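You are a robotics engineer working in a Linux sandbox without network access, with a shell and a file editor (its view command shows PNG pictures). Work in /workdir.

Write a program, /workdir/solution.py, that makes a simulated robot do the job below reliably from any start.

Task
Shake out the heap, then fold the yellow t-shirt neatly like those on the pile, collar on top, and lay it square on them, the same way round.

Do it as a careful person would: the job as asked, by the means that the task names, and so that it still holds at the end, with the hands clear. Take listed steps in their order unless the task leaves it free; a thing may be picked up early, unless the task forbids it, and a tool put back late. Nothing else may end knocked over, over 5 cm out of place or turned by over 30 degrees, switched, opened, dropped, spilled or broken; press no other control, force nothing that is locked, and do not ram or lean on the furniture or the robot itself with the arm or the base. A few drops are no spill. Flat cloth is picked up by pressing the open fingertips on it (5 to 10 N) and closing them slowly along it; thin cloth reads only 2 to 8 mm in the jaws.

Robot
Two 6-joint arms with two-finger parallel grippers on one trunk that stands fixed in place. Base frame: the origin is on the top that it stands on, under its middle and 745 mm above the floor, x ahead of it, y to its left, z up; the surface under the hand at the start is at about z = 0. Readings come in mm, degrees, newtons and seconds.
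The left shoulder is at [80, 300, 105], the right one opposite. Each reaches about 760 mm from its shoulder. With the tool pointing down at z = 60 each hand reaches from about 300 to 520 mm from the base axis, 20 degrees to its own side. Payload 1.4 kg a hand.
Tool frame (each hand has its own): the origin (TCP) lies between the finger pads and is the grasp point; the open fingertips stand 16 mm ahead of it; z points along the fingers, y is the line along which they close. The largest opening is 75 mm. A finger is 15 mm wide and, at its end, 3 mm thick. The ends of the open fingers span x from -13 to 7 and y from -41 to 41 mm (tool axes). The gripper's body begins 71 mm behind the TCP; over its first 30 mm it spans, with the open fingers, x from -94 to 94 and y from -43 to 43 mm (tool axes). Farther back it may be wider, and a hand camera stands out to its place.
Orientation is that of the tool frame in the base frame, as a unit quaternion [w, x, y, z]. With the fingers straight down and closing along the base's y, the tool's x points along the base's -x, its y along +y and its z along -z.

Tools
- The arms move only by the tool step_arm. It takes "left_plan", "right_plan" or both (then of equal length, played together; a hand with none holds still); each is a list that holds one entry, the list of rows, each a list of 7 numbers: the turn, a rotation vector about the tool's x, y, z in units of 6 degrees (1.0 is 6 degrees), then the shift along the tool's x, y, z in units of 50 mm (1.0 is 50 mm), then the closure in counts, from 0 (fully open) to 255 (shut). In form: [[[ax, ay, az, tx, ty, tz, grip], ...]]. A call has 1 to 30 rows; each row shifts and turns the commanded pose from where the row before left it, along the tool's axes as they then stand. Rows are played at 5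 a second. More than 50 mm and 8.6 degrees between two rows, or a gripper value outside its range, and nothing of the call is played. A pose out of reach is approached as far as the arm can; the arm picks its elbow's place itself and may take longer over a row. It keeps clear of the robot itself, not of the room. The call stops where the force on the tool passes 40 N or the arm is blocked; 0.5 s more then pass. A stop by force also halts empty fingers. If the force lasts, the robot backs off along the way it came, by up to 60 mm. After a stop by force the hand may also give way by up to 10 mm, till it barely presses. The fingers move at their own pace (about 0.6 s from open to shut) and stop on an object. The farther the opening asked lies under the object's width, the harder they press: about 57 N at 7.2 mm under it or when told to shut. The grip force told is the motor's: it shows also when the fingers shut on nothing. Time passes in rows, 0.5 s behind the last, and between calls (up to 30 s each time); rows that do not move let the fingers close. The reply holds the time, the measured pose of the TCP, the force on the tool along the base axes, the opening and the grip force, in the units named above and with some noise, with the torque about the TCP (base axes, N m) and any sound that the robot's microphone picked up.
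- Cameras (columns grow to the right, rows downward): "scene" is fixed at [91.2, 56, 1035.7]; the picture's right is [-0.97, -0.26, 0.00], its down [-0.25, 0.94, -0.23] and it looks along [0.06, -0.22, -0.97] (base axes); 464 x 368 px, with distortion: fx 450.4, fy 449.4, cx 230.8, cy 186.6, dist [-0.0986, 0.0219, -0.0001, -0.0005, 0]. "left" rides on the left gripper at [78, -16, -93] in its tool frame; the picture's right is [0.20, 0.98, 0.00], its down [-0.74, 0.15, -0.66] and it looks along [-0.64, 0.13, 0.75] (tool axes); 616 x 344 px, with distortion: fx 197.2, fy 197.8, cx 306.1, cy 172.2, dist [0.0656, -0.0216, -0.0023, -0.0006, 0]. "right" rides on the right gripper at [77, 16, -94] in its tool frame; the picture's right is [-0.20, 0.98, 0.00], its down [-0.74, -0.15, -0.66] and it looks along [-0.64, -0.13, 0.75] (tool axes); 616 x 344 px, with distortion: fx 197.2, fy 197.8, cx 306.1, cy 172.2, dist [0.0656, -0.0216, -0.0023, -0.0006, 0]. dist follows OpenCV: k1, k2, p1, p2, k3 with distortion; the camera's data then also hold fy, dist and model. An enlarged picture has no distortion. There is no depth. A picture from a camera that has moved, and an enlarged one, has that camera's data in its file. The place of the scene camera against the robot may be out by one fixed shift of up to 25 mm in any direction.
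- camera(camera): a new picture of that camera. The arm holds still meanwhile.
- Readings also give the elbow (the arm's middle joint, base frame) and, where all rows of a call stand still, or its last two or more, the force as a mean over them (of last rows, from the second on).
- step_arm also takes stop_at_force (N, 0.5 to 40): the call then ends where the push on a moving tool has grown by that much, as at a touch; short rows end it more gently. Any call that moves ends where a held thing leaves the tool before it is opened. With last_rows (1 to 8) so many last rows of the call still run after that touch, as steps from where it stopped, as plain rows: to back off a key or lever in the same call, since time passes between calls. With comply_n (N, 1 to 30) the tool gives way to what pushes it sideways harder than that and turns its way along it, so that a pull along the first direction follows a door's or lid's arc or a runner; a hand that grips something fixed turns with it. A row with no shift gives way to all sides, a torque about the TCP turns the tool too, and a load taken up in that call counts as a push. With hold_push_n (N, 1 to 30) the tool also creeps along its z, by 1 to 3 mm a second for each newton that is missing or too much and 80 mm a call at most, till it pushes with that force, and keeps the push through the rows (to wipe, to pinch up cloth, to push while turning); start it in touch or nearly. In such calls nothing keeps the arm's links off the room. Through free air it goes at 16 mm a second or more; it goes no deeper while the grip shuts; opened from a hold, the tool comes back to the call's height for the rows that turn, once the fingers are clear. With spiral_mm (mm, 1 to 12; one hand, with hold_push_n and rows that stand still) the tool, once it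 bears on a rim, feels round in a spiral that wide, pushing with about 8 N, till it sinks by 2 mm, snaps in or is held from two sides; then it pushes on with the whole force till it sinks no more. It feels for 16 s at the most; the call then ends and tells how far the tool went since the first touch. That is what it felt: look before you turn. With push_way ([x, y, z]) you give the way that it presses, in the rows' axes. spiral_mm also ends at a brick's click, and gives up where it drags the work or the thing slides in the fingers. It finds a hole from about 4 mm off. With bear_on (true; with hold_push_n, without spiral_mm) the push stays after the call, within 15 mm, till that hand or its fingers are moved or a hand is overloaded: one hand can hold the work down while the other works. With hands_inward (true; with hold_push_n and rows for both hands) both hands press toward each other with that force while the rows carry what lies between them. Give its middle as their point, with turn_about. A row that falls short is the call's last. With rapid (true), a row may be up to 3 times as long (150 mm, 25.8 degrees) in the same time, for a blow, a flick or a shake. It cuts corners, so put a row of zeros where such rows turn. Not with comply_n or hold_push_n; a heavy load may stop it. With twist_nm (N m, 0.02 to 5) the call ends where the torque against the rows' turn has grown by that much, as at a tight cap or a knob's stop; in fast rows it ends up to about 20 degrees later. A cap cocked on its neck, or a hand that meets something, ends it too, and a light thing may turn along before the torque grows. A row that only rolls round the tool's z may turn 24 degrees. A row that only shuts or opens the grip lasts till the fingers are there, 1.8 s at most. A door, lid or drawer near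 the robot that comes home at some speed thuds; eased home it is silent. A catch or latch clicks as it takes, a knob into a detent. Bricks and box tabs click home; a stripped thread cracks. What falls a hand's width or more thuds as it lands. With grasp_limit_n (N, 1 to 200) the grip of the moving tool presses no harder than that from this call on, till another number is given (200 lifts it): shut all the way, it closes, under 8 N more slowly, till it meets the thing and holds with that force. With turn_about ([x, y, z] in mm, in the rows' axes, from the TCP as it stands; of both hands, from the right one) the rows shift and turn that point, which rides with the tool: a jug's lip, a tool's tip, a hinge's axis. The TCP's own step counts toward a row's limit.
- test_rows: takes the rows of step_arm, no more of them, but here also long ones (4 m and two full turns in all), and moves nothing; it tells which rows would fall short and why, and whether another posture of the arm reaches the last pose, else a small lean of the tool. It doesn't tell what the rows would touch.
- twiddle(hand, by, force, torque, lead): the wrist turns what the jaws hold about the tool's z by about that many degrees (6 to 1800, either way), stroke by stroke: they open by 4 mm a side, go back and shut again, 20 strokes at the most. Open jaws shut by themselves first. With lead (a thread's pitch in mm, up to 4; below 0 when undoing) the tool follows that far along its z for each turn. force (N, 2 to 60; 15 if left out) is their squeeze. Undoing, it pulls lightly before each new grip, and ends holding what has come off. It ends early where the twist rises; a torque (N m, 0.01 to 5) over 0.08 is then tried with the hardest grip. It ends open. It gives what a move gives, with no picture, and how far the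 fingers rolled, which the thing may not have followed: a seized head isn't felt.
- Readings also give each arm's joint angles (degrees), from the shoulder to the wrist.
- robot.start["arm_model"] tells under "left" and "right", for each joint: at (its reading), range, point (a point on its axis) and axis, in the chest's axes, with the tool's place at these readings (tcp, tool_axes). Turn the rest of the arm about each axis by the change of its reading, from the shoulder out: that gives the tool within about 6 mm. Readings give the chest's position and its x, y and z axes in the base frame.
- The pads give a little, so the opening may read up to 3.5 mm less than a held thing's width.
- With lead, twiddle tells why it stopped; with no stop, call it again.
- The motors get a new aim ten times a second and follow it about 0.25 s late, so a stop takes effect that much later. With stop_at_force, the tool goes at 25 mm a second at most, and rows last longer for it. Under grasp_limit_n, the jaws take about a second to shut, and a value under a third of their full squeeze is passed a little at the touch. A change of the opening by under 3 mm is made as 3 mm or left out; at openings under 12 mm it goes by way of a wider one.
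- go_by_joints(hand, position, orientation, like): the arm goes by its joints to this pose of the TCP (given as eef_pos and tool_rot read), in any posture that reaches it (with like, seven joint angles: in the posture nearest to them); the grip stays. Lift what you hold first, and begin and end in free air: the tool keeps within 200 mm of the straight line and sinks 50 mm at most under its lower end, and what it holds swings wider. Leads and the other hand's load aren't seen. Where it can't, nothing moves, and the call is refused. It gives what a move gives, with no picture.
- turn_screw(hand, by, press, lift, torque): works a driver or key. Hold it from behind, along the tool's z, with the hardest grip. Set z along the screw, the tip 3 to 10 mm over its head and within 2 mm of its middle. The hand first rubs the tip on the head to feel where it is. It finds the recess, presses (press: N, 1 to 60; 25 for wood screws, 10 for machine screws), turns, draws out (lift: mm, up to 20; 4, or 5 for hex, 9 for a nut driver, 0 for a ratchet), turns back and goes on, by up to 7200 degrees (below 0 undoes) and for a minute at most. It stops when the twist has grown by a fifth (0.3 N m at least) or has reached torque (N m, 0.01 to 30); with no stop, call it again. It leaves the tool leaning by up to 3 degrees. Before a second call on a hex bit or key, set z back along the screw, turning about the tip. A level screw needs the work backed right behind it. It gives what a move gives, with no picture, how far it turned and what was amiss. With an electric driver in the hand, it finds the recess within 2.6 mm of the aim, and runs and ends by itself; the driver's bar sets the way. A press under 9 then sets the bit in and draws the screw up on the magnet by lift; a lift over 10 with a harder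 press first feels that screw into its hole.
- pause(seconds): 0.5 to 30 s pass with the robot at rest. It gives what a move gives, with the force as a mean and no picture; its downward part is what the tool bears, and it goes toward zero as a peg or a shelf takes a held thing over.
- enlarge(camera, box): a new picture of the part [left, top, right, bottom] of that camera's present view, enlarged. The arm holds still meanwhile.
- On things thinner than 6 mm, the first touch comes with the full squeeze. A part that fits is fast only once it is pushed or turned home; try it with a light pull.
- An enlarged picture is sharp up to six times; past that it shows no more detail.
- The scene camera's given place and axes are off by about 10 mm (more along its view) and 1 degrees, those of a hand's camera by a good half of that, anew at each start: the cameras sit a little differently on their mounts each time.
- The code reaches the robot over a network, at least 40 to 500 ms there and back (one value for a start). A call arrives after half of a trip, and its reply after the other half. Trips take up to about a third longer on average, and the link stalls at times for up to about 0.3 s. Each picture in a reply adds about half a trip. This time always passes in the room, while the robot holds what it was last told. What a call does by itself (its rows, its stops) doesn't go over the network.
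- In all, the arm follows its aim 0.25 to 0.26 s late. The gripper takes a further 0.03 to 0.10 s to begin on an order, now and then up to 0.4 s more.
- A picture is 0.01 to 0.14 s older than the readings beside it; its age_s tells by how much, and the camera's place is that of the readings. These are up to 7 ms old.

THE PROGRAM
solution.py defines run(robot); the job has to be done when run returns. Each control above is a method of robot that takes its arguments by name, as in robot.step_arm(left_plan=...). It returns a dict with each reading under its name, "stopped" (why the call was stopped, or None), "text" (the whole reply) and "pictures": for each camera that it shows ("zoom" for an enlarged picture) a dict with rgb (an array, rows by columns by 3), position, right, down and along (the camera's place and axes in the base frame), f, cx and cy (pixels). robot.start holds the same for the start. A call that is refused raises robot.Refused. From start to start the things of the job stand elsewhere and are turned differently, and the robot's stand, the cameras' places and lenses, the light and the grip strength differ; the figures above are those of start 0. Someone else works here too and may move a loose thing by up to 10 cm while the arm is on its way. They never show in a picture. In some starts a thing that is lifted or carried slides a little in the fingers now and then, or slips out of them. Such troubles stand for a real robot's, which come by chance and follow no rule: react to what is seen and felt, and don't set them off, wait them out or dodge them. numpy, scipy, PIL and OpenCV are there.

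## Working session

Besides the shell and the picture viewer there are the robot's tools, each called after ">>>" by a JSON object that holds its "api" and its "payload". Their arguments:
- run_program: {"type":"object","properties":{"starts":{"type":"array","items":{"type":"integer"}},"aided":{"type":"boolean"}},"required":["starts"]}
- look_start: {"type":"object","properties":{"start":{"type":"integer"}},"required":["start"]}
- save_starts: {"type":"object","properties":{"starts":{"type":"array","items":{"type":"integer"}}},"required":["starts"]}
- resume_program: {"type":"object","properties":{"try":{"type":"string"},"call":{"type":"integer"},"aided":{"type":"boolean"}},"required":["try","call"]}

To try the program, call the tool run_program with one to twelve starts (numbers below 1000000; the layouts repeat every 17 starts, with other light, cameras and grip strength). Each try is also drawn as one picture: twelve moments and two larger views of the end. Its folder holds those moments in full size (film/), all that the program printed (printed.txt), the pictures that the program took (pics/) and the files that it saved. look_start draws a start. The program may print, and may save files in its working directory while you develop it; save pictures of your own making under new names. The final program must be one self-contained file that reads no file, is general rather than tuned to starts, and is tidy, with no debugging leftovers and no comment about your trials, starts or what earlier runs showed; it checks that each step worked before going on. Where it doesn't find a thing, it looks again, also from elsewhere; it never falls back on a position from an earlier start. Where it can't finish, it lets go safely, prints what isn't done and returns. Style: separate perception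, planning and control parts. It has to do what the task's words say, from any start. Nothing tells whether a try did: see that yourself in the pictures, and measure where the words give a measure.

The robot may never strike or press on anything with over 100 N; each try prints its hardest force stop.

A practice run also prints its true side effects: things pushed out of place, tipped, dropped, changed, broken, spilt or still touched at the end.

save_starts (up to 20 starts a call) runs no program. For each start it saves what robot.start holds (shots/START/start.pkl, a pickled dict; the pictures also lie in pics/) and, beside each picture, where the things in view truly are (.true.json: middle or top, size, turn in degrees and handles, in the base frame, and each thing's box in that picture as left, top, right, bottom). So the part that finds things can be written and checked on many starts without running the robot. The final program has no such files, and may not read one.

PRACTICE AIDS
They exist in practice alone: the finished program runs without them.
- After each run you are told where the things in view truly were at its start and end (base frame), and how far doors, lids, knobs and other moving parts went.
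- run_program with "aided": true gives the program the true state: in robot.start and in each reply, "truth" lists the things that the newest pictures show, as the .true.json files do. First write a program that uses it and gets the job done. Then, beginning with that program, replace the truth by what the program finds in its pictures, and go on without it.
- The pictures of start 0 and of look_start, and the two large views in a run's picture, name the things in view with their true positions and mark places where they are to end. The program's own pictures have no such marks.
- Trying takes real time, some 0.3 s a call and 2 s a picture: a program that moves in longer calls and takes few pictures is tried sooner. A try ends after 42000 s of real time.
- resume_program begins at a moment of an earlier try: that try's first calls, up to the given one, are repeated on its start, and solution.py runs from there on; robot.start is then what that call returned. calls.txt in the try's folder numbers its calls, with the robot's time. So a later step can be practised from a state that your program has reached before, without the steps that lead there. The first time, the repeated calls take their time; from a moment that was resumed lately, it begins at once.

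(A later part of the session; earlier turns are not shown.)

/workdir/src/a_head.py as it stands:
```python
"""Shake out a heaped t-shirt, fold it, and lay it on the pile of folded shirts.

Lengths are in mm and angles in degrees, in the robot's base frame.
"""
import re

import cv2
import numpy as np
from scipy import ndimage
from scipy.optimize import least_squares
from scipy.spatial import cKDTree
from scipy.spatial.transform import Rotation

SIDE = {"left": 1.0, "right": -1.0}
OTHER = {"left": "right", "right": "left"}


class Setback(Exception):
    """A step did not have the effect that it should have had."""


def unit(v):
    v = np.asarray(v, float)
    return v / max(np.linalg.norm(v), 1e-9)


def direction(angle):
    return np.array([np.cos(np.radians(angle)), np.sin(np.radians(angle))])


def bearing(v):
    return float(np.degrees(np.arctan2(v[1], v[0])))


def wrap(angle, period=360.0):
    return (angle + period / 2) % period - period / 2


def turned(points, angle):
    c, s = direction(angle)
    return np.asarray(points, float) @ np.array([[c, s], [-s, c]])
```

```bash
cd /workdir; cat src/c_reach.py
```

```text
from a_head import *
# =============================================================================
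# Planning: the arms' reach and paths
# =============================================================================
# A pose is (x, y, z, spin, lean_x, lean_y): the tool points down, is spun about the
# vertical, and is then leant so that the fingers point towards (lean_x, lean_y).

UPPER_ARM, FOREARM, FOREARM_OFFSET, WRIST_LINK = 264.0, 245.0, 60.0, 74.0
TOOL_LENGTH, TOOL_OFFSET, FINGERTIP = 166.3, 44.0, 16.0
SHOULDER_HEIGHT, SHOULDER_OFFSET = 105.0, 20.0
JOINT_LIMITS = np.array([[-140.0, -60.0, 0.0, -85.5, -78.0, -115.0], [140.0, 115.0, 170.0, 85.5, 78.0, 115.0]])
UP = np.array([0.0, 0.0, 1.0, 0.0, 0.0, 0.0])
LEAN_STEP = 6.0
LEANS = np.stack(np.meshgrid(*[np.arange(-120.0, 121.0, LEAN_STEP)] * 2, indexing="ij"), -1)


def foot(hand):
    return np.array([60.0, 300.0 * SIDE[hand]])


def pose(xy, z, spin, tilt=0.0):
    """A pose whose fingers close along a level line, tilted about that line."""
    return np.array([xy[0], xy[1], z, spin, *(tilt * direction(spin))])


def tool_axes(poses):
    poses = np.asarray(poses, float)
    flat = poses.reshape(-1, 6)
    spin = np.radians(flat[:, 3])
    down = np.zeros((len(flat), 3, 3))
    down[:, 0, 0], down[:, 1, 0] = -np.cos(spin), -np.sin(spin)
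    down[:, 0, 1], down[:, 1, 1] = -np.sin(spin), np.cos(spin)
    down[:, 2, 2] = -1.0
    lean = Rotation.from_rotvec(np.c_[flat[:, 5], -flat[:, 4], np.zeros(len(flat))], degrees=True)
    return (lean.as_matrix() @ down).reshape(poses.shape[:-1] + (3, 3))


def on_tips(poses):
    """The poses moved back so that the fingertips, not the TCP, are at their points."""
    poses = np.array(poses, float)
    axes = tool_axes(poses)
    poses[..., :3] -= FINGERTIP * axes[..., 2]
    poses[..., 2] += 5.5 * abs(axes[..., 2, 0])
    return poses


def tips_of(poses):
    return poses[..., :3] + FINGERTIP * tool_axes(poses)[..., 2]


def pose_from_axes(position, axes, near_spin):
    lean = unit(axes[:2, 2]) * np.degrees(np.arccos(np.clip(-axes[2, 2], -1, 1)))
    down = Rotation.from_rotvec([-lean[1], lean[0], 0.0], degrees=True).as_matrix() @ axes
    return np.array([*position, near_spin + wrap(bearing(-down[:2, 0]) - near_spin), *lean])


def dot(a, b):
    return np.einsum("...i,...i", a, b)


def arm_plane(swing):
    """The level directions along and across the arm, and a function for the directions in its plane."""
    out = np.stack([np.cos(swing), np.sin(swing), np.zeros_like(swing)], -1)
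    across = np.stack([-out[..., 1], out[..., 0], out[..., 2]], -1)
    return out, across, lambda angle: np.sin(angle)[..., None] * out + np.cos(angle)[..., None] * UP[:3]


def joint_angles(hand, tcp, axes):
    """Inverse kinematics: the six joint angles in radians, and the room left to full stretch and to the arm's axis."""
    x, y, z = axes[..., 0], axes[..., 1], axes[..., 2]
    rel = tcp - TOOL_OFFSET * x - TOOL_LENGTH * z - [*foot(hand), SHOULDER_HEIGHT]
    swing = np.arctan2(rel[..., 1], rel[..., 0])
    out, across, ray = arm_plane(swing)
    pitch = np.arctan2(-z[..., 2], dot(z, out))
    radius = np.hypot(rel[..., 0], rel[..., 1])
    r, h = radius - SHOULDER_OFFSET - WRIST_LINK * np.cos(pitch), rel[..., 2] + WRIST_LINK * np.sin(pitch)
    span, fore = np.hypot(r, h), np.hypot(FOREARM, FOREARM_OFFSET)
    bend = np.arccos(np.clip((span**2 - UPPER_ARM**2 - fore**2) / (2 * UPPER_ARM * fore), -1, 1))
    shoulder = np.arctan2(r, h) - np.arctan2(fore * np.sin(bend), UPPER_ARM + fore * np.cos(bend))
    elbow = bend + np.arctan2(FOREARM_OFFSET, FOREARM)
    back = ray(pitch)
    angles = [swing, shoulder, elbow, pitch - shoulder - elbow + np.pi / 2, np.arcsin(np.clip(dot(z, across), -1, 1)),
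              np.arctan2(dot(y, back), -dot(x, back))]
    return np.stack(angles, -1), np.minimum((UPPER_ARM + fore - 5 - span) / 2, (radius - 70) / 4)


def linkage(hand, angles):
    """Forward kinematics: the TCP, the tool's axes, and the centres of balls that cover the arm."""
    swing, shoulder, elbow, nod, yaw, roll = np.moveaxis(angles, -1, 0)
    out, across, ray = arm_plane(swing)
    base = np.array([*foot(hand), SHOULDER_HEIGHT])
    joint = base + SHOULDER_OFFSET * out + UPPER_ARM * ray(shoulder)
    along, ahead, back = ray(shoulder + elbow), ray(shoulder + elbow + nod), ray(shoulder + elbow + nod - np.pi / 2)
    bar = joint + FOREARM_OFFSET * ray(shoulder + elbow - np.pi / 2)
    wrist = bar + FOREARM * along + WRIST_LINK * ahead
    yaw, roll = yaw[..., None], roll[..., None]
    z, aside = np.cos(yaw) * ahead + np.sin(yaw) * across, np.cos(yaw) * across - np.sin(yaw) * ahead
    x, y = np.sin(roll) * aside - np.cos(roll) * back, np.cos(roll) * aside + np.sin(roll) * back
    tcp = wrist + TOOL_OFFSET * x + TOOL_LENGTH * z
    balls = [joint, bar + 54 * along, bar + 140 * along, bar + FOREARM * along, wrist + 65 * back, wrist,
             tcp - TOOL_OFFSET * x - 100 * z, tcp + 78 * x - 16 * SIDE[hand] * y - 93 * z, tcp - 20 * x - 45 * z,
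             (base + joint) / 2]
    return tcp, np.stack([x, y, z], -1), np.stack(balls, -2)


def offset_tool(hand, tcp, axes, offsets):
    """Where the tool is when each joint is turned on by its offset."""
    angles = joint_angles(hand, tcp, axes)[0]
    moved, turned_axes, _ = linkage(hand, angles + offsets)
    return tcp + moved - linkage(hand, angles)[0], turned_axes


BALL_RADII = np.array([50.0, 48.0, 42.0, 48.0, 44.0, 40.0, 58.0, 20.0, 38.0, 48.0])
HAND_BALLS, HAND_RADII = slice(6, 9), np.array([60.0, 18.0, 55.0])


def resample(path, ticks):
    return np.stack([np.interp(ticks, np.arange(len(path)), column) for column in path.T], 1)


class Cell:
    """The space that the arms keep to: off the wall ahead, the mast, and the wall and shelf at the sides."""
    FRONT, BACK, FLANK = 630.0, -170.0, 425.0
    EAVES, HEADROOM = 188.0, np.array([400.0, 388.0, 378.0, 372.0, 362.0, 362.0, 345.0, 380.0, 365.0, 400.0])

    def __init__(self):
        self.open_side = 0.0
        self.offsets = {hand: np.zeros(6) for hand in SIDE}

    def clearance(self, hand, balls):
        x, y, z = balls[..., 0], balls[..., 1], balls[..., 2]
        aside = np.where(y * self.open_side > 0, 0.0, abs(y)) + BALL_RADII
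        room = np.minimum.reduce([
            self.FRONT - x - BALL_RADII, x - BALL_RADII - self.BACK, self.FLANK - aside,
            np.maximum(self.EAVES - aside, self.HEADROOM - z), np.hypot(x, y) - BALL_RADII - 35.0, z - BALL_RADII + 8.0])
        grip = balls[..., HAND_BALLS, :]
        x, y, z = grip[..., 0], grip[..., 1], grip[..., 2]
        base = np.array([*foot(hand), 105.0])
        upper = balls[..., :1, :] - base
        share = np.clip(((grip - base) * upper).sum(-1) / (upper**2).sum(-1), 0, 1)
        beyond_plate = np.maximum(abs(np.stack([x, abs(y), z], -1) - [60.0, 300.0, 0.0]) - [36.0, 100.0, 20.0], 0)
        own = np.minimum.reduce([
            np.linalg.norm(grip - base - share[..., None] * upper, axis=-1) - 72.0,
            np.hypot(np.hypot(x - 60.0, abs(y) - 300.0), np.maximum(z - 105.0, 0)) - 76.0,
            np.linalg.norm(beyond_plate, axis=-1) - 38.0,
            np.hypot(np.maximum(np.hypot(x, y) - 55.0, 0), np.maximum(z - 30.0, 0)) - 35.0]) - HAND_RADII
        return np.minimum(room.min(-1), own.min(-1))

    def strain(self, hand, poses, other=None):
        """0 where a pose is comfortable, 1 at the edge of what is allowed, and more beyond it."""
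        angles, room = joint_angles(hand, poses[..., :3], tool_axes(poses))
        motors = np.degrees(angles - self.offsets[hand])
        room = np.minimum(room, np.minimum(motors - JOINT_LIMITS[0], JOINT_LIMITS[1] - motors).min(-1))
        balls = linkage(hand, angles)[2]
        gap = self.clearance(hand, balls)
        if other is not None:
            centres, radii = other
            square = ((balls**2).sum(-1)[..., None] + (centres**2).sum(-1)[..., None, :]
                      - 2 * balls @ np.swapaxes(centres, -1, -2))
            between = np.sqrt(np.maximum(square, 0)) - BALL_RADII[:, None] - radii
            gap = np.minimum(gap, between.min((-1, -2)) - 4.0)
        return np.maximum(np.maximum(1 - room / 5.0, 1 - gap / 10.0), 0.0)

    @staticmethod
    def obstacle(hand, poses):
        return linkage(hand, joint_angles(hand, poses[..., :3], tool_axes(poses))[0])[2], BALL_RADII

    def choices(self, hand, tip, spin, slack, either_way=True, lean=(0.0, 0.0), rise=70.0):
        """Poses with the fingertips at a point and level with each other, and their costs, cheapest first."""
        heading = bearing(tip[:2] - foot(hand))
        spins = [heading + wrap(spin + half - heading) for half in (0, 180)] if either_way else [spin]
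        grid = np.array([(base + miss, tilt, miss) for base in spins for miss in np.linspace(-slack, slack, 9)
                         for tilt in range(-48, 57, 8)])
        poses = on_tips(np.c_[np.tile(tip, (len(grid), 1)), grid[:, 0], (grid[:, 1] * direction(grid[:, 0])).T])
        strain = self.strain(hand, poses)
        cost = (4 * strain**2 + 1.5 * np.minimum(self.strain(hand, poses + rise * UP), 1) + (grid[:, 2] / 25)**2
                + ((poses[:, 4:] - lean)**2).sum(1) / 40**2 + ((grid[:, 0] - heading) / 110)**2)
        order = [k for k in np.argsort(cost) if strain[k] < 0.85 and abs(grid[k, 0] - heading) < 160]
        return poses[order], cost[order]

    def matches(self, choices, now):
        """Ways to pick one pose for each hand with the arms clear of each other, as (cost, poses), cheapest first."""
        both = {hand: choices.get(hand, (now[hand][None], np.zeros(1))) for hand in SIDE}
        (lefts, left_cost), (rights, right_cost) = both["left"], both["right"]
        if not len(lefts) or not len(rights):
            return []
        a, b = self.obstacle("left", lefts)[0], self.obstacle("right", rights)[0]
        gap = np.array([(np.linalg.norm(one[:, None, None] - b, axis=-1) - BALL_RADII[:, None, None] - BALL_RADII).min((0, 2))
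                        for one in a])
        cost = np.where(gap > 7, left_cost[:, None] + right_cost + np.maximum(1 - gap / 25, 0), np.inf)
        best = zip(*np.unravel_index(np.argsort(cost, axis=None)[:40], cost.shape))
        return [(cost[i, j], {hand: both[hand][0][k] for hand, k in (("left", i), ("right", j)) if hand in choices})
                for i, j in best if np.isfinite(cost[i, j])]

    def lean_path(self, hand, path, firm, other):
        """Leans the tool along a path as little as is needed; `firm` marks poses to be kept as they are."""
        if self.strain(hand, path, other).max() < 0.7:
            return path
        shape = LEANS.shape[:2]
        effort = (LEANS**2).sum(-1) / 900.0
        steps = [(i, j) for i in (-1, 0, 1) for j in (-1, 0, 1)]
        pinned = np.flatnonzero(firm)
        total, trace = np.zeros(shape), []
        for k, p in enumerate(path):
            trial = np.broadcast_to(p, shape + (6,)).copy()
            trial[..., 4:] += LEANS
            usable = abs(LEANS).max(-1) <= LEAN_STEP * abs(pinned - k).min()
            usable &= (np.linalg.norm(trial[..., 4:], axis=-1) < 112) & (trial[..., 4:] @ unit(p[:2] - foot(hand)) > -45)
            usable |= effort == 0
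            strain = self.strain(hand, trial[usable], (other[0][k], other[1]))
            cost = np.full(shape, 1e9)
            cost[usable] = effort[usable] + 10 * strain**2 + 300 * np.maximum(strain - 0.8, 0)
            padded = np.pad(total, 1, constant_values=1e12)
            options = np.stack([padded[1 + i:1 + i + shape[0], 1 + j:1 + j + shape[1]] + 1.0 * (i * i + j * j)
                                for i, j in steps])
            trace.append(options.argmin(0))
            total = cost + options.min(0)
        node, leans = np.unravel_index(total.argmin(), shape), []
        for came in trace[::-1]:
            leans.append(LEANS[node])
            node = tuple(np.add(node, steps[came[node]]))
        rough, smooth = path.copy(), path.copy()
        rough[:, 4:] += leans[::-1]
        smooth[:, 4:] += ndimage.gaussian_filter1d(np.array(leans[::-1]), 1.2, axis=0, mode="nearest")
        fine = (self.strain(hand, smooth, other) < np.maximum(self.strain(hand, rough, other), 0.8)) & ~firm
        return np.where(fine[:, None], smooth, rough)

    def worst_strain(self, now, paths):
        """The highest strain on the paths, not counting a strain that they start with and ease."""
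        worst = 0.0
        for hand, path in paths.items():
            strain = self.strain(hand, path, self.obstacle(OTHER[hand], paths.get(OTHER[hand], now[OTHER[hand]])))
            eased = np.flatnonzero(strain <= 0.9)
            worst = max(worst, strain[eased[0] if len(eased) else -1:].max(), 2 * (strain.max() - max(strain[0], 0.5)))
        return worst

    def plan(self, now, keys, firm_keys=(), step=16.0):
        """Fine paths through each moving hand's key poses, where the keys lie on them, and their worst strain."""
        keys = {hand: np.vstack([now[hand], *way]) for hand, way in keys.items()}
        counts = np.ceil(np.maximum(spacing(keys, step, step / 2), 1e-3))
        marks = np.r_[0, np.cumsum(counts)].astype(int)
        ticks = np.arange(marks[-1] + 1)
        firm = np.isin(ticks, [0, *marks[1:][list(firm_keys)]])
        paths = {hand: np.tile(now[hand], (len(ticks), 1)) for hand in SIDE}
        for hand, way in keys.items():
            paths[hand] = resample(way, np.interp(ticks, marks, np.arange(len(marks))))
        order = sorted(keys, key=lambda hand: SIDE[hand] * self.open_side)
        for hand in order:
            other = paths[OTHER[hand]]
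            first_of_two = len(order) == 2 and hand == order[0]
            obstacle = (other[:, None, :3], np.array([55.0])) if first_of_two else self.obstacle(OTHER[hand], other)
            paths[hand] = self.lean_path(hand, paths[hand], firm, obstacle)
        if len(order) == 2 and self.worst_strain(now, paths) > 1.0:
            for hand in order:
                paths[hand] = self.lean_path(hand, paths[hand], firm, self.obstacle(OTHER[hand], paths[OTHER[hand]]))
        paths = {hand: paths[hand] for hand in keys}
        return paths, marks, self.worst_strain(now, paths)

    def rows(self, now, keys, firm_keys, pace, turn_pace):
        """Clear paths with one pose a row, or None. `pace` is in mm a row: one value, or one for each key."""
        for step in (16.0, 7.0):
            paths, marks, strain = self.plan(now, keys, firm_keys, step)
            if strain <= 1.0:
                break
        else:
            return None
        for slowing in (1.0, 0.6, 0.35):
            ticks = [0.0]
            for first, last, speed in zip(marks, marks[1:], np.broadcast_to(pace, len(marks) - 1)):
                part = {hand: path[first:last + 1] for hand, path in paths.items()}
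                length = np.r_[0, np.cumsum(spacing(part, speed, turn_pace) + 1e-9)] / slowing
                ticks += list(first + np.interp(np.linspace(0, length[-1], max(int(length[-1] + 0.95), 1) + 1)[1:],
                                                length, np.arange(len(length))))
            coarse = {hand: resample(path, ticks) for hand, path in paths.items()}
            between = {hand: resample(path, np.arange(0, len(path) - 0.9, 0.25)) for hand, path in coarse.items()}
            if self.worst_strain(now, between) <= 1.1:
                return coarse
        return paths

    def hop(self, now, targets, height, detour):
        keys = {}
        for hand, target in targets.items():
            first, last = (p + max(height - p[2], 0.0) * UP for p in (now[hand], target))
            middle = (first + last) / 2
            middle[:2] += detour * ([420.0, 130.0 * SIDE[hand]] - middle[:2])
            keys[hand] = [first, middle, last, target]
        fresh = [k for k in range(4) if k == 3 or (detour or k != 1) and any(
            abs(way[k] - (way[3] if k else now[hand])).max() > 1 for hand, way in keys.items())]
        return self.rows(now, {hand: [way[k] for k in fresh] for hand, way in keys.items()}, [-1], 85.0, 20.0)

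    def route(self, now, targets, height):
        """Legs that bring empty hands to their targets, together or one after the other, or None."""
        for level, detour in ((height, 0.0), (0.7 * height, 0.0), (height, 1.0), (0.7 * height, 0.7)):
            paths = self.hop(now, targets, level, detour)
            if paths is not None:
                return [paths]
        for hand in targets if len(targets) == 2 else ():
            first = self.route(now, {hand: targets[hand]}, height)
            second = first and self.route({**now, hand: targets[hand]}, {OTHER[hand]: targets[OTHER[hand]]}, height)
            if second:
                return first + second
        return None


def spacing(paths, pace, turn_pace):
    """How many rows each step of these simultaneous paths takes."""
    steps = np.array([np.diff(path, axis=0) for path in paths.values()])
    return np.maximum(np.linalg.norm(steps[..., :3], axis=-1) / pace,
                      np.linalg.norm(steps[..., 3:], axis=-1) / turn_pace).max(0)
```

```bash
cd /workdir; cat src/e_arms.py src/f_station.py
```

```text
from c_reach import *
# =============================================================================
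# Control: the arms
# =============================================================================

OPEN = 75.0


class Arms:
    """Keeps the commanded poses of both hands and plays planned paths."""

    def __init__(self, robot):
        self.robot = robot
        self.cell = Cell()
        self.reading = robot.start
        self.aim = {hand: self.read(hand) for hand in SIDE}
        self.now = {hand: self.true_pose(hand, self.aim[hand], 0.0) for hand in SIDE}
        self.opening = {hand: OPEN for hand in SIDE}

    def read(self, hand):
        """The TCP and the tool's axes as the motors tell them."""
        return (np.array(self.reading[hand + "_eef_pos"]),
                Rotation.from_quat(self.reading[hand + "_tool_rot"], scalar_first=True).as_matrix())

    def true_pose(self, hand, tool, near_spin):
        return pose_from_axes(*offset_tool(hand, *tool, self.cell.offsets[hand]), near_spin)

    def measured(self, hand):
        return self.true_pose(hand, self.read(hand), self.now[hand][3])

    def set_offsets(self, offsets):
        self.cell.offsets = offsets
        self.now = {hand: self.true_pose(hand, self.aim[hand], self.now[hand][3]) for hand in SIDE}

    def gap(self, hand):
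        return self.reading[hand + "_finger_gap"]

    def force(self, hand):
        return np.array(self.reading[hand + "_contact_force"])

    def move(self, keys, pace=70.0, firm=(), opening=None, turn_pace=20.0, **options):
        """Moves the hands through their key poses, `pace` mm a row."""
        paths = self.cell.rows(self.now, keys, firm, pace, turn_pace)
        if paths is None:
            raise Setback(f"no clear path for the {' and '.join(keys)} hand")
        self.play(paths, opening, **options)

    def play(self, paths, opening=None, **options):
        """Plays paths that begin at the present poses; `opening` gives a hand one opening, or one a row."""
        count = len(next(iter(paths.values()))) - 1
        gaps = {hand: np.broadcast_to((opening or {}).get(hand, self.opening[hand]), count) for hand in paths}
        done, restarts = 0, 0
        while done < count:
            part = {hand: np.vstack([self.now[hand], path[done + 1:done + 25]]) for hand, path in paths.items()}
            played, trouble = self.send(part, {hand: gaps[hand][done:done + 24] for hand in paths}, options)
            done += played
            if trouble and "left the tool" in trouble and restarts < 3:
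                restarts += 1
            elif trouble and "stop_at_force" in options:
                return
            elif trouble:
                raise Setback(trouble)

    def send(self, paths, gaps, options):
        """One call of step_arm: gives the number of rows that were played in full, and what cut it short."""
        cuts = np.ceil(spacing(paths, 140.0, 18.0) * 0.8 + 1e-6)
        for path in paths.values():
            turns = Rotation.from_matrix(tool_axes(path))
            cuts = np.maximum.reduce([cuts, np.ceil(np.degrees((turns[:-1].inv() * turns[1:]).magnitude()) / 23.5),
                                      np.ceil(np.linalg.norm(np.diff(path[:, :3], axis=0), axis=1) / 140.0)])
        cuts = cuts[np.cumsum(cuts) <= 30]
        ticks = np.interp(np.arange(cuts.sum() + 1), np.r_[0, np.cumsum(cuts)], np.arange(len(cuts) + 1))
        rows, aims = {}, {}
        for hand, path in paths.items():
            path = resample(path, ticks)
            points, axes = offset_tool(hand, path[:, :3], tool_axes(path), -self.cell.offsets[hand])
            points[0], axes[0] = self.aim[hand]
            aims[hand], turns = (points[-1], axes[-1]), Rotation.from_matrix(axes)
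            rows[hand] = np.c_[(turns[:-1].inv() * turns[1:]).as_rotvec(degrees=True) / 6.0,
                               turns[:-1].inv().apply(np.diff(points, axis=0)) / 50.0,
                               np.round(255 * (1 - np.clip(gaps[hand][ticks[:-1].astype(int)] / OPEN, 0, 1)))]
        every = np.vstack(list(rows.values()))
        if np.linalg.norm(every[:, :3], axis=1).max() > 1.42 or np.linalg.norm(every[:, 3:6], axis=1).max() > 0.99:
            options = dict(options, rapid=True)
        self.reading = self.robot.step_arm(**{hand + "_plan": [part.tolist()] for hand, part in rows.items()}, **options)
        short = [line for line in self.reading["text"].splitlines() if "out of reach" in line]
        trouble = self.reading["stopped"] or (short[0] if short else None)
        played = len(cuts)
        if trouble:
            row = re.search(r"row (\d+)", trouble)
            played = int(ticks[min(int(row.group(1)), len(ticks) - 1) - 1]) if row else played - 1
        for hand, path in paths.items():
            self.aim[hand] = self.read(hand) if trouble else aims[hand]
            self.now[hand] = self.measured(hand) if trouble else path[played].copy()
            self.opening[hand] = float(gaps[hand][min(played, len(cuts) - 1)])
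        return played, trouble

    def grip(self, opening, **options):
        self.play({hand: np.tile(self.now[hand], (2, 1)) for hand in opening}, opening, **options)
from d_calib import *
from e_arms import *
# =============================================================================
# Control: looking, calibrating, pinching and letting go
# =============================================================================

SPOTS = ((385, 250, None), (370, 250, -90), (460, 240, 0), (470, 180, None), (430, 110, 80), (480, -40, -40),
         (320, -130, 30), (270, 30, -20), (380, 20, -90))


def park_pose(hand):
    return pose([450.0, 310.0 * SIDE[hand]], 120.0, 0.0, 68.0)


def showing_pose(cell, hand, tip, lean_bearing, camera, other):
    """A pose that shows the fingertips to the camera past the gripper's body, or None."""
    heading = bearing(tip[:2] - foot(hand))
    grid = np.array([(heading + spin, heading + way, size) for spin in range(-90, 91, 30) for way in range(-160, 161, 20)
                     for size in range(30, 81, 8)])
    poses = on_tips(np.c_[np.tile(tip, (len(grid), 1)), grid[:, 0], (grid[:, 2] * direction(grid[:, 1])).T])
    sight = np.einsum("nij,i->nj", tool_axes(poses), unit(camera - tip))
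    clear = np.degrees(np.arccos(-sight[:, 2])) > np.where(sight[:, 0] < -0.2, 62, 50)
    lowest = (cell.obstacle(hand, poses)[0][:, 3:8, 2] - BALL_RADII[3:8]).min(1)
    fine = clear & (lowest > tip[2] + 25) & (cell.strain(hand, poses, other) < 0.5)
    fine &= cell.strain(hand, poses - 65 * UP, other) < 0.5
    cost = grid[:, 2] / 20 + abs(grid[:, 1] - heading - lean_bearing) / 50 + abs(grid[:, 0] - heading) / 120
    return poses[fine][cost[fine].argmin()] if fine.any() else None


class Station:
    """The robot's senses and its basic moves."""

    def __init__(self, robot):
        self.robot = robot
        self.arms = Arms(robot)
        self.cell = self.arms.cell
        self.correction = (np.eye(3), np.zeros(3))

    def scene(self):
        return View(self.robot.camera(camera="scene")["pictures"]["scene"], *self.correction)

    def zoom(self, scene, middle, scale):
        half = scene.size / scale / 2
        middle = np.clip(middle, half, scene.size - half)
        box = [int(round(v)) for v in (*(middle - half), *(middle + half))]
        return View(self.robot.enlarge(camera="scene", box=box)["pictures"]["zoom"], *self.correction)

    def look(self, scale=3.2):
        """The shirt as it lies, from the scene picture and enlarged tiles of it."""
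        scene = self.scene()
        pixels = scene.pixels(np.pad(Cloth(TableMap([scene])).outline, ((0, 0), (0, 1))))
        low, high = np.maximum(pixels.min(0) - 6, 0), np.minimum(pixels.max(0) + 6, scene.size)
        counts = np.ceil((high - low) / (scene.size / scale - 3)).astype(int)
        tiles = [self.zoom(scene, low + (high - low) * (np.array(tile) + 0.5) / counts, scale) for tile in np.ndindex(*counts)]
        return Cloth(TableMap([scene, *tiles]))

    def travel(self, targets, height=130.0, opening=None):
        """Brings empty hands to new poses over the top of what lies on the table."""
        legs = self.cell.route(self.arms.now, targets, height)
        if legs is None:
            raise Setback(f"no clear path for the {' and '.join(targets)} hand")
        for paths in legs:
            self.arms.play(paths, opening)

    def park(self, hands=tuple(SIDE)):
        away = {hand: park_pose(hand) for hand in hands if abs(self.arms.now[hand] - park_pose(hand)).max() > 25}
        if away:
            self.travel(away)

    def touch_table(self, hand):
        """Lowers the shut fingers until they meet the table; gives the tool as the motors tell it there."""
        above = self.arms.now[hand] - (tips_of(self.arms.now[hand])[2] - 34) * UP
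        if self.arms.now[hand][2] > above[2] + 10:
            self.arms.move({hand: [above]}, pace=20.0, firm=[0])
        self.arms.play({hand: above - np.linspace(0, tips_of(above)[2] + 16, 12)[:, None] * UP}, stop_at_force=6)
        tcp, axes = self.arms.read(hand)
        felt = self.arms.reading["stopped"] and tcp[2] + FINGERTIP * axes[2, 2] < 30
        return (tcp, axes) if felt else None

    def calibrate(self):
        """Shows the fingertips to the scene camera and touches the table with them, clear of the shirt."""
        self.park()
        scene = self.scene()
        cloth = Cloth(TableMap([scene]))
        sightings, touches = [], []
        for hand, side in SIDE.items():
            other = self.cell.obstacle(OTHER[hand], self.arms.now[OTHER[hand]])
            for x, y, way in SPOTS:
                spot = np.array([x, y * side])
                bare = lookup(cloth.inside, spot) < -85
                tip = np.array([*spot, (36.0 if way is None else 70.0) if bare else 150.0])
                if way is None:
                    target = on_tips(pose(spot, tip[2], bearing(spot - foot(hand)), 6.0)) if bare else None
                else:
                    target = showing_pose(self.cell, hand, tip, way * side, scene.position, other)
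                if target is None:
                    continue
                balls = self.cell.obstacle(hand, target)[0]
                if bare and ((balls[:, 2] - BALL_RADII < 100) & (lookup(cloth.inside, balls) + BALL_RADII > -30)).any():
                    bare, tip[2], target = False, 150.0, target + (150.0 - tip[2]) * UP
                try:
                    self.travel({hand: target}, opening={hand: 0.0})
                    if way is not None and scene.shows(tip, 4):
                        tcp, axes = self.arms.read(hand)
                        zoom = self.zoom(scene, scene.pixels(tip), 4.5)
                        pixel = find_fingertips(zoom, tcp, axes)
                        self.robot.keep('tip', hand, zoom, (tcp, axes), pixel)  # DEV
                        if pixel is not None:
                            sightings.append((hand, (tcp, axes), zoom.rays(pixel)[0]))
                    tool = self.touch_table(hand) if bare else None
                    if tool is not None:
                        touches.append((hand, tool))
                except Setback:
                    self.robot.note('calib setback', hand, x, y)  # DEV
                    continue
            self.park([hand])
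        offsets, self.correction, misses = fit_calibration(scene, sightings, touches)
        self.robot.keep('calib', scene, sightings, touches)  # DEV
        self.robot.note('calib', len(sightings), len(touches), np.degrees(offsets['left']), np.degrees(offsets['right']), misses)  # DEV
        self.arms.set_offsets(offsets)

    def pinch(self, poses, opening, onward, press=2.5):
        """Presses the open fingertips on the cloth, closes them along it, and follows the paths `onward`."""
        arms = self.arms
        arms.play({hand: np.array([arms.now[hand], (arms.now[hand] + 2 * p) / 3, p + 6 * UP, p]) for hand, p in poses.items()},
                  opening)
        paths, gaps = {}, {}
        for hand, p in poses.items():
            pressed = p + (arms.measured(hand)[2] - press - p[2]) * UP
            paths[hand] = np.vstack([p, pressed + np.linspace(-0.5, 0.7, 5)[:, None] * UP, onward[hand][1:]])
            gaps[hand] = np.r_[opening[hand] * np.array([0.72, 0.45, 0.18]), np.zeros(len(onward[hand]) + 1)]
        arms.play(paths, gaps)

    def let_go(self, hands, opening=40.0):
        arms = self.arms
        rise = self.cell.rows(arms.now, {hand: [arms.now[hand] + 45 * UP] for hand in hands}, (), 25.0, 20.0)
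        rise = rise or {hand: arms.now[hand] + np.array([[0], [12], [25]]) * UP for hand in hands}
        arms.play({hand: np.vstack([path[0] + np.array([[0], [0.5], [1.0], [2.0]]) * UP, path[1:]])
                   for hand, path in rise.items()}, {hand: opening for hand in hands})
```

```bash
cd /workdir; cat src/x_ops.py src/dev.py solution.py
```

```text
from f_station import *
from dev import *
def held(h,x,y,z,spin,lean=None,tight=False):
    hd=bearing(np.array([x,y])-foot(h)); r=np.linalg.norm(np.array([x,y])-foot(h))
    lean=max(np.interp(z,[0,150,330,460],[12,45,85,100]),np.interp(r,[440,640],[0,48])) if lean is None else lean
    if tight: hd=np.interp(z,[200,400],[hd,SIDE[h]*np.interp(y*SIDE[h],[-50,115],[-15,20])])
    return np.array([x,y,z,hd+np.clip(spin-hd,*np.array([-1,1])*np.interp(z,[100,350],[100,70])),*(lean*direction(hd))])
def tip_choices(S,h,tip,mode,z=-1.5):
    p,a,share=tip
    if mode=='across': return S.cell.choices(h,np.array([*(p-15*a),z]),bearing(a),40)
    return S.cell.choices(h,np.array([*(p-11*a),z]),bearing(a)+90,40)
def hover(S,P,rise=65):
    for r in (rise,40):
        up=S.cell.rows({**S.arms.now,**P},{h:[p+r*UP] for h,p in P.items()},(),80.,20.)
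        if up: return {h:up[h][-1] for h in P}
def pair(S,robot,tips,mode,most=470,pace=70):
    A=S.arms; C=S.cell; g=C.open_side; opts=[]
    for tl,tr in (tips,tips[::-1]):
        rot=wrap(90-bearing(tl[0]-tr[0]))
        if abs(rot)>125: continue
        for cost,P in C.matches({'left':tip_choices(S,'left',tl,mode),'right':tip_choices(S,'right',tr,mode)},A.now):
            sp={h:np.clip(P[h][3]+rot,-35*SIDE[h]-85,-35*SIDE[h]+85) for h in P}
            opts.append((cost+sum(((sp[h]-P[h][3]-rot)/60)**2 for h in P)+(rot/100)**2,P,sp))
    opts.sort(key=lambda o:o[0])
    def at(x,z,w,y0=None):
        y0=g*max(w/2-95,0) if y0 is None else y0
        return {h:held(h,x,y0+SIDE[h]*w/2,z,sp[h],tight=SIDE[h]!=g) for h in SIDE}
    def cat(*ks): return {h:[k[h] for k in ks] for h in ks[0]}
    for cost,P,sp in opts[:24:3]:
        w=max(np.linalg.norm(P['left'][:2]-P['right'][:2])-15,170); H=hover(S,P)
        if not H: continue
        legs=C.route(A.now,H,130)
        lift=legs and (C.rows(P,cat(H,at(470,260,w),at(550,455,w,g*max(most/2-115,w/2-110))),(),85.,22.) or C.rows(P,cat(H,at(400,130,w),at(510,300,w),at(550,455,w,g*max(most/2-115,w/2-110))),(),85.,22.))
        if lift: break
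    else: raise Setback('no pair grasp')
    robot.note('pair',P,sp,w); op={h:42. for h in P}
    for l in legs: A.play(l,op)
    S.pinch(P,op,lift)
    if min(A.gap(h) for h in P)>0.6:
        A.move(cat(at(550,455,most,g*(most/2-115))),pace=10,stop_at_force=7)
        w=np.linalg.norm(A.measured('left')[:2]-A.measured('right')[:2])-12; robot.note('span',w)
    for h in P: robot.camera(camera=h)
    ends=sorted(((x+abs(y-20)*.3,x,y*g) for x in range(150,330,15) for y in range(-40,121,20)))
    def fits(k): return max(C.strain(h,k[h]) for h in k)<.8
    ends=[(x,y) for _,x,y in ends[:70] if fits(at(x,22,w,y)) and fits(at(x+30,55,w,y))][:9:4]+[(300,0)]
    for x,y in ends:
        lay=C.rows(A.now,cat(at(560,370,w),at(550,460,w),at(560,370,w),at(560,460,w),at(590,430,w),at(530,320,w),at(x+190,165,w,y),at(x+50,55,w,y),at(x,22,w,y)),(),[120]*5+[pace]*4,24.)
        lay=lay or C.rows(A.now,cat(at(590,430,w),at(560,320,w),at(x+190,165,w,y),at(x+50,55,w,y),at(x,22,w,y)),(),pace,24.)
        if lay: break
    else: raise Setback('no lay')
    robot.note('lay',x,y)
    A.play(lay); S.let_go(P); S.park()
def single(S,robot,tip,mode):
    A=S.arms; C=S.cell; g=C.open_side; h='left' if g>0 else 'right'
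    for cost,P in C.matches({h:tip_choices(S,h,tip,mode)},A.now)[:12:2]:
        H=hover(S,P); legs=H and C.route(A.now,H,130); roll=P[h][3]-bearing(P[h][:2]-foot(h))
        def at(x,y,z): return held(h,x,g*y,z,bearing(np.array([x,g*y])-foot(h))+roll*.6)
        ks=[H and H[h],at(400,30,520),at(400,20,420),at(400,0,520),at(400,-20,420),at(400,-50,510),at(400,-150,450),at(390,-90,330),at(350,100,150),at(320,240,50),at(310,290,22)]
        lift=legs and C.rows({**A.now,**P},{h:ks},(),[85,100,120,120,120,120,100,80,80,80,60],24.)
        if lift: break
    else: raise Setback('no single grasp')
    robot.note('single',P); op={h:42.}
    for l in legs: A.play(l,op)
    S.pinch(P,op,lift); S.let_go(P); S.park()
import os,time,json,pickle,sys,traceback
import numpy as np
np.set_printoptions(precision=1,suppress=True,linewidth=220)
def start_no():
    import re
    return int(re.search(r'start(\d+)',os.getcwd()).group(1))
class Log:
    """wraps robot: logs every call to log.txt"""
    def __init__(s,robot):
        s._r=robot; s.start=robot.start; s.Refused=robot.Refused; s.t0=time.time(); s.n=0; s.f=open('log.txt','w'); s.truth=robot.start.get('truth'); s.recs=open('recs.pkl','wb')
    def note(s,*a):
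        print('#',*a,file=s.f,flush=True)
    def keep(s,*a):
        with open('keep.pkl','ab') as f: pickle.dump((s.n,)+a,f)
    def show(s,name,rgb,marks=(),lines=()):
        import cv2
        im=np.ascontiguousarray(rgb[::-1,::-1,::-1]); cv2.imwrite(f'map_{s.n:03d}_{name}.png',im)
        with open('maps.pkl','ab') as f: pickle.dump((f'map_{s.n:03d}_{name}.png',marks,lines,s.truth),f)
    def __getattr__(s,name):
        fn=getattr(s._r,name)
        def call(**kw):
            r=fn(**kw); s.n+=1
            o=f"{s.n} {name} real={time.time()-s.t0:.0f} t={r.get('time_s')} "+' '.join(f'{k}={len(v[0]) if k.endswith("plan") else v}' for k,v in kw.items())
            for h in ('left','right'):
                if h+'_plan' in kw:
                    o+=f" | {h[0]} {np.round(r[h+'_eef_pos'],1).tolist()} F={np.round(r[h+'_contact_force']).astype(int).tolist()} gap={r[h+'_finger_gap']}"
            if r.get('stopped'): o+=' STOP '+r['stopped'][:90]
            ex=[l for l in r['text'].split('\n') if not l.startswith(('left_','right_','left joints','right joints','hardest','stops so','chest','time_s','taken','stopped')) and 'times' not in l]
            if ex: o+=' TEXT '+'; '.join(ex)
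            if r.get('truth') and r.get('pictures'):
                s.truth=r['truth']
                for t in r['truth']:
                    if 'yellow' in t['name']: o+=f" TRUE own={np.array(t['own_corners']).astype(int).tolist()} neck={np.array(t['neck']).astype(int).tolist()} open={t['lies_open']} top={t['top_z']}"
            print(o,file=s.f,flush=True)
            pickle.dump((s.n,name,kw,{k:v for k,v in r.items() if k!='pictures'}),s.recs); s.recs.flush()
            return r
        return call
    def shirt(s):
        return [t for t in s.truth if 'yellow' in t['name']][0]
def guarded(fn):
    def run(robot):
        r=Log(robot)
        try: fn(r)
        except Exception: r.note(traceback.format_exc())
        print(' '*2500)
    return run
def stream(f):
    f=open(f,'rb'); o=[]
    while True:
        try:o.append(pickle.load(f))
        except EOFError: return o
import sys; sys.path.insert(0,'/workdir/src')
from x_ops import *
@guarded
def run(robot):
    s=start_no(); S=Station(robot); S.cell.open_side=1 if s%17 in (3,4,6,7,9,10,14,16) else -1
    first,mode={10:('C','across'),4:('C','along'),3:('C','along'),6:('C','across'),1:('C','along'),15:('C','across'),7:('N','across'),9:('N','along'),14:('N','across'),16:('A','across'),0:('A','along'),8:('C','along')}[s]
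    S.calibrate(); robot.keep('state',S.cell.offsets,S.correction); last=None
    for k in range(4):
        c=S.look(); tips=c.tips(); t=robot.shirt(); robot.show(f'op{k}',c.rgb,[q[0] for q in tips],[c.outline]); robot.note('area',c.area,t['lies_open'])
        if k==3: break
        own=np.array(t['own_corners'])[:,:2]
        def near(p,d=36):
            o=[q for q in tips if np.linalg.norm(q[0]-p)<d]; return o[0] if o else None
        T=[near(p,48 if k==0 else 36) for p in own]; N=near(np.array(t['neck'][:2]),75)
        if k==0:
            c0=np.array(t['centre'][:2]); a0=bearing(np.array(t['neck'][:2])-c0)+11.3
            T[3],T[2],N=[min(c.tips(45),key=lambda q:np.linalg.norm(q[0]-c0-turned(np.array(p)-[233,32],a0))) for p in ([165,103],[250,-75],[350,-5])]
        acts={'H':[T[0],T[1]],'C':[T[2],T[3]],'N':[N],'A':[T[3]],'B':[T[2]],'D':[T[0],T[2]],'E':[T[1],T[3]],'h':[T[0]],'i':[T[1]],'x':tips[:1],'y':tips[1:2]}
        for a in (first+'NABxy' if k==0 else 'CHNhiABxy' if last=='H' else 'HCNhiABxy'):
            q=acts[a]
            if any(e is None for e in q) or (len(q)==2 and np.linalg.norm(q[0][0]-q[1][0])<60): continue
            try:
                robot.note('try',a,q); n=robot.n
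                pair(S,robot,q,mode,500 if a=='C' else 400) if len(q)==2 else single(S,robot,q[0],mode)
                last=a; break
            except Setback as e:
                robot.note('setback',a,e)
                if robot.n>n: S.let_go(list(SIDE)); S.park(); break
```

```bash
cd /workdir; cat tmp/maps.py tmp/fake.py tmp/why.py tmp/c7.py tmp/mont.py tmp/g.py; cat src/d_calib.py; ls runs | tail -30
```

```text
# maps.py RUNGLOB [namepattern] [cols] [scale] [x0 x1 y0 y1]
import sys,glob,fnmatch; sys.path.insert(0,'/workdir/src')
from b_sight import *
from dev import stream
a=sys.argv; pats=(a[2] if len(a)>2 else '*').split(','); cols=int(a[3]) if len(a)>3 else 4; sc=float(a[4]) if len(a)>4 else .5
x0,x1,y0,y1=map(int,a[5:9]) if len(a)>5 else (60,640,-380,380)
ds=[]
for g in a[1].split(','): ds+=sorted(glob.glob('/workdir/tmp/'+g if g[0] in 'fs' else f'/workdir/runs/{g}' + ('' if 'start' in g else '_*')),key=lambda r:int(r.split('start')[-1].split('_')[0]))
def px(p): return (int((y1-p[1])*sc),int((x1-p[0])*sc))
ims=[]
for d in ds:
    try: M=stream(d+'/maps.pkl')
    except FileNotFoundError: continue
    if pats==['last']: M=M[-1:]
    for f,marks,lines,truth in M:
        if pats!=['last'] and not any(fnmatch.fnmatch(f,f'*{p}*') for p in pats): continue
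        im=cv2.imread(d+'/'+f); X=int(MAP_ORIGIN[0]+MAP_SHAPE[0]); Y=int(MAP_ORIGIN[1]+MAP_SHAPE[1])
        im=cv2.resize(im[X-x1:X-x0,Y-y1:Y-y0],None,fx=sc,fy=sc,interpolation=cv2.INTER_AREA if sc<1 else cv2.INTER_CUBIC)
        for l in lines[1:]: cv2.polylines(im,[np.array([px(p) for p in l])],True,(255,0,255),1)
        for p in marks: cv2.circle(im,px(p),2,(0,0,255),-1)
        tx=d.split('start')[-1]+' '+f[4:-4]
        for t in truth or []:
            if 'yellow' in t['name']:
                tx+=f" {t['lies_open']}"
                for p,n in zip(t['own_corners']+[t['neck']],'hiBAN'): u=px(p); cv2.putText(im,n,(u[0]-4,u[1]+4),0,.4,(200,0,0),1)
        cv2.putText(im,tx,(3,14),0,.5,(0,0,255),1); ims.append(im)
while len(ims)%cols: ims.append(ims[0]*0)
cv2.imwrite('/workdir/tmp/a.png',np.vstack([np.hstack(ims[i:i+cols]) for i in range(0,len(ims),cols)]))
import sys,os,pickle,json,time,importlib.util,numpy as np
from scipy.spatial.transform import Rotation
class Fake:
    class Refused(Exception): pass
    def __init__(s,n):
        n=n if os.path.exists(f'/workdir/shots/{n}') else n%17
        s.start=pickle.load(open(f'/workdir/shots/{n}/start.pkl','rb')); s.start['truth']=json.load(open(f'/workdir/shots/{n}/pics/000_scene.true.json'))['things']; s.r=dict(s.start); s.r['text']=''
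    def step_arm(s,rapid=False,**kw):
        s.r=dict(s.r); s.r['pictures']={}; s.r['stopped']=None
        for h in ('left','right'):
            if h+'_plan' not in kw: continue
            p=np.array(s.r[h+'_eef_pos']);R=Rotation.from_quat(s.r[h+'_tool_rot'],scalar_first=True); rows=np.array(kw[h+'_plan'][0]); assert len(rows)<=30
            for w in rows:
                assert np.linalg.norm(w[:3])*6<=8.6*(3 if rapid else 1) and np.linalg.norm(w[3:6])<=(3 if rapid else 1),w
                p=p+R.apply(w[3:6]*50);R=R*Rotation.from_rotvec(w[:3]*6,degrees=True)
            if 'stop_at_force' in kw and (p+R.apply([0,0,16]))[2]<0: p[2]-=(p+R.apply([0,0,16]))[2]-1; s.r['stopped']='stopped in row 3'
            s.r[h+'_eef_pos']=p.tolist();s.r[h+'_tool_rot']=R.as_quat(scalar_first=True).tolist();s.r[h+'_finger_gap']=max(4,round(75*(1-w[6]/255),1))
            s.r[h+'_contact_force']=[0,0,max(0,3*(-(p+R.apply([0,0,16]))[2]))]
        s.r['time_s']=round(s.r['time_s']+0.6+0.2*len(rows),1); return s.r
    def pause(s,seconds): return s.r
    def camera(s,camera): return dict(text='',stopped=None,truth=s.start['truth'],pictures={camera:s.start['pictures'][camera]})
    def enlarge(s,camera,box): return dict(text='',stopped=None,truth=s.start['truth'],pictures={'zoom':s.start['pictures'][camera]})
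if __name__=='__main__':
    sp=importlib.util.spec_from_file_location('sol','/workdir/solution.py');m=importlib.util.module_from_spec(sp);sp.loader.exec_module(m)
    for n in map(int,sys.argv[1:]):
        d=f'/workdir/tmp/f_start{n}';os.system('rm -rf '+d);os.makedirs(d,exist_ok=True);os.chdir(d);f=Fake(n);t=time.time()
        so=sys.stdout;sys.stdout=open('out.txt','w');m.run(f);sys.stdout=so
        L=open('log.txt').read(); print(n,'sim',f.r['time_s'],'cpu',round(time.time()-t,1),[l.strip()[:110] for l in L.strip().split('\n') if 'solution.py' in l or 'Error' in l or 'etback' in l])
import sys; sys.path.insert(0,'/workdir/src'); sys.path.insert(0,'/workdir/tmp')
from c_reach import *
np.set_printoptions(precision=0,suppress=True,linewidth=200)
old=Cell.rows
def explain(self,now,keys,firm):
    paths,marks,st=self.plan(now,keys,firm)
    for h,p in paths.items():
        ob=self.obstacle(OTHER[h],paths.get(OTHER[h],now[OTHER[h]])); s=self.strain(h,p,ob); k=s.argmax()
        if s[k]<=1: continue
        q,room=joint_angles(h,p[k,:3],tool_axes(p[k])); b=linkage(h,q)[2]
        print(h,'k',k,marks,'strain',round(s[k],1),'alone',round(float(self.strain(h,p[k])),1),p[k].round(),'q',np.degrees(q).round(),'room',round(room),'clear',round(float(self.clearance(h,b))),'zmax',b[:,2].max().round(),'from',now[h].round(),'to',keys[h][-1].round(),file=sys.stderr)
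def rows(self,now,keys,firm,*a):
    r=old(self,now,keys,firm,*a)
    if r is None: explain(self,now,keys,firm)
    return r
Cell.rows=rows
if __name__=='__main__':
    import runpy; runpy.run_path('/workdir/tmp/fake.py',run_name='__main__')
import sys,glob; sys.path.insert(0,'/workdir/src')
from f_station import *
from dev import stream
for d in sorted(glob.glob('/workdir/runs/0*')):
    try: R=stream(d+'/recs.pkl')
    except Exception: continue
    for n,name,kw,r in R:
        if r.get('stopped') and 'blocked' in r['stopped']:
            h='right' if 'right hand' in r['stopped'] else 'left'
            q=joint_angles(h,np.array(r[h+'_eef_pos']),Rotation.from_quat(r[h+'_tool_rot'],scalar_first=True).as_matrix())[0]
            print(d[-12:],n,r['stopped'][:90],r[h+'_joint angles'],'\n   ',linkage(h,q)[2][:6].round().astype(int).tolist())
import cv2,numpy as np,glob,sys,os
run=sorted(glob.glob(f'/workdir/runs/{sys.argv[1]}*'))[-1]
pat=sys.argv[2] if len(sys.argv)>2 else '*'
cols=int(sys.argv[3]) if len(sys.argv)>3 else 3
W=int(sys.argv[4]) if len(sys.argv)>4 else 464
fs=[]
for p in pat.split(','): fs+=glob.glob(f'{run}/pics/{p}.png')
fs=[f for f in sorted(set(fs)) if '/000_' not in f]
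H=int(W*0.78); ims=[]
for f in fs:
    im=cv2.imread(f); s=min(W/im.shape[1],H/im.shape[0]); im=cv2.resize(im,None,fx=s,fy=s,interpolation=cv2.INTER_AREA)[:H,:W]
    o=np.zeros((H,W,3),np.uint8); o[:im.shape[0],:im.shape[1]]=im
    cv2.putText(o,os.path.basename(f)[:-4],(3,14),0,0.5,(0,0,255),1); ims.append(o)
while len(ims)%cols: ims.append(ims[0]*0)
cv2.imwrite('/workdir/tmp/a.png',np.vstack([np.hstack(ims[i:i+cols]) for i in range(0,len(ims),cols)]))
# g.py scale x0 x1 y0 y1 cols files...   gridded map crops
import sys,glob,cv2,numpy as np
sc=float(sys.argv[1]); x0,x1,y0,y1,cols=map(int,sys.argv[2:7]); ims=[]
for f in sys.argv[7:]:
    im=cv2.imread(sorted(glob.glob(f))[-1]); im=cv2.resize(im[700-x1:700-x0,480-y1:480-y0],None,fx=sc,fy=sc,interpolation=cv2.INTER_CUBIC)
    for x in range(0,700,50):
        for y in range(-400,401,50): cv2.circle(im,(int((y1-y-.5)*sc),int((x1-x-.5)*sc)),1+(x%100==0 and y%100==0),(0,0,255),-1)
    for x in range(0,700,100): cv2.putText(im,str(x),(0,int((x1-x)*sc)+4),0,.4,(0,0,255))
    for y in range(-400,401,100): cv2.putText(im,str(y),(int((y1-y)*sc)-12,12),0,.4,(0,0,255))
    ims.append(im)
while len(ims)%cols: ims.append(ims[0]*0)
cv2.imwrite('/workdir/tmp/a.png',np.vstack([np.hstack(ims[i:i+cols]) for i in range(0,len(ims),cols)]))
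from b_sight import *
from c_reach import *
# =============================================================================
# Perception: calibration of the arms and the scene camera
# =============================================================================

SHUT_FINGERS = np.array([(x, side * y, z) for side in (-1, 1) for x, y, z in
                         ((7, 2.0, 16), (-5, 2.0, 16), (7, 10.0, -14), (-35, 3.0, -14))])


def find_fingertips(zoom, tcp, axes):
    """The pixel where the shut fingers end, found by their sharp outline near the expected place, or None."""
    expected = zoom.pixels(tcp + FINGERTIP * axes[:, 2])
    corners = zoom.pixels(tcp + SHUT_FINGERS @ axes.T) - expected
    hull = cv2.convexHull(corners.astype(np.float32), returnPoints=False).ravel()
    light = np.log(zoom.rgb.max(-1).astype(np.float32) + 10)
    slope = np.stack(np.gradient(cv2.GaussianBlur(light, (0, 0), 1.3) - cv2.GaussianBlur(light, (0, 0), 4.0))[::-1], -1)
    edges = []
    for ends in zip(hull, np.roll(hull, -1)):
        front, rear = sorted(ends, key=lambda k: -SHUT_FINGERS[k, 2])
        edge = corners[rear] - corners[front]
        if SHUT_FINGERS[front, 2] > 0 and np.linalg.norm(edge) > 8:
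            outward = turned(unit(edge), 90)
            outward *= np.sign(outward @ (corners[front] - corners.mean(0)))
            rise = np.pad(np.tanh(slope @ outward / 0.04), 250)
            lines = [250 + np.linspace(corners[front], corners[front] + turned(edge, swing), 12)[1:-1]
                     for swing in range(-9, 10, 3)]
            edges.append(np.max([np.mean([rise[v:v + zoom.size[1], u:u + zoom.size[0]] for u, v in line.round().astype(int)], 0)
                                 for line in lines], 0))
    score = np.mean(edges, 0) + np.min(edges, 0)
    distance = np.linalg.norm(np.stack(np.indices(score.shape)[::-1], -1) - expected, axis=-1)
    score[distance > 75 * zoom.focal[0] / np.linalg.norm(tcp - zoom.position)] = 0
    return np.array(np.unravel_index(score.argmax(), score.shape)[::-1], float) if score.max() > 1.05 else None


def camera_correction(view, values):
    turn = Rotation.from_rotvec(values[:3], degrees=True).as_matrix()
    return turn, view.position - turn @ view.position + values[3:]


def fit_calibration(scene, sightings, touches):
    """Joint offsets and the scene camera's correction, from fingertips seen by it and from touches of the table."""

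    def parts(values):
        return {"left": np.radians(values[:6]), "right": np.radians(values[6:12])}, camera_correction(scene, values[12:18])

    def misses(values):
        offsets, (turn, shift) = parts(values)
        found = []
        for hand, tool, ray in sightings:
            tcp, axes = offset_tool(hand, *tool, offsets[hand])
            found += list(np.cross(turn.T @ (tcp + FINGERTIP * axes[:, 2] - shift) - scene.position, unit(ray)) / 2.5)
        for hand, tool in touches:
            tcp, axes = offset_tool(hand, *tool, offsets[hand])
            found.append((tcp[2] + FINGERTIP * axes[2, 2] - np.hypot(5.5 * axes[2, 0], 2.5 * axes[2, 1])) / 0.8)
        return np.array(found)

    def residuals(values):
        offsets = parts(values)[0]
        usual = []
        for hand in SIDE:
            poses = np.array([pose([x, y * SIDE[hand]], 60.0, 0.0) for x, y in ((300, 300), (430, 200), (300, 0))])
            usual += list((offset_tool(hand, poses[:, :3], tool_axes(poses), offsets[hand])[0] - poses[:, :3]).ravel() / 12.0)
        found = misses(values)
        tempered = np.sign(found) * 2 * np.sqrt(np.log1p(found**2 / 4))
        return np.r_[tempered if robust else found, usual, values[:12] / 3.0, values[12:15] / 1.0, values[15:] / 18.0]

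    values = np.zeros(18)
    for robust in (False, True):
        values = least_squares(residuals, values, x_scale=[1.0] * 15 + [10.0] * 3).x
    return (*parts(values), misses(values))
006_start8
006_start9
007_start15
007_start22
007_start32
007_start5
009_start10
009_start13
009_start15
009_start3
009_start5
009_start8
010_start0
010_start10
010_start13
010_start20
010_start31
010_start7
011_start0
011_start1
011_start10
011_start14
011_start15
011_start16
011_start3
011_start4
011_start6
011_start7
011_start8
011_start9
```

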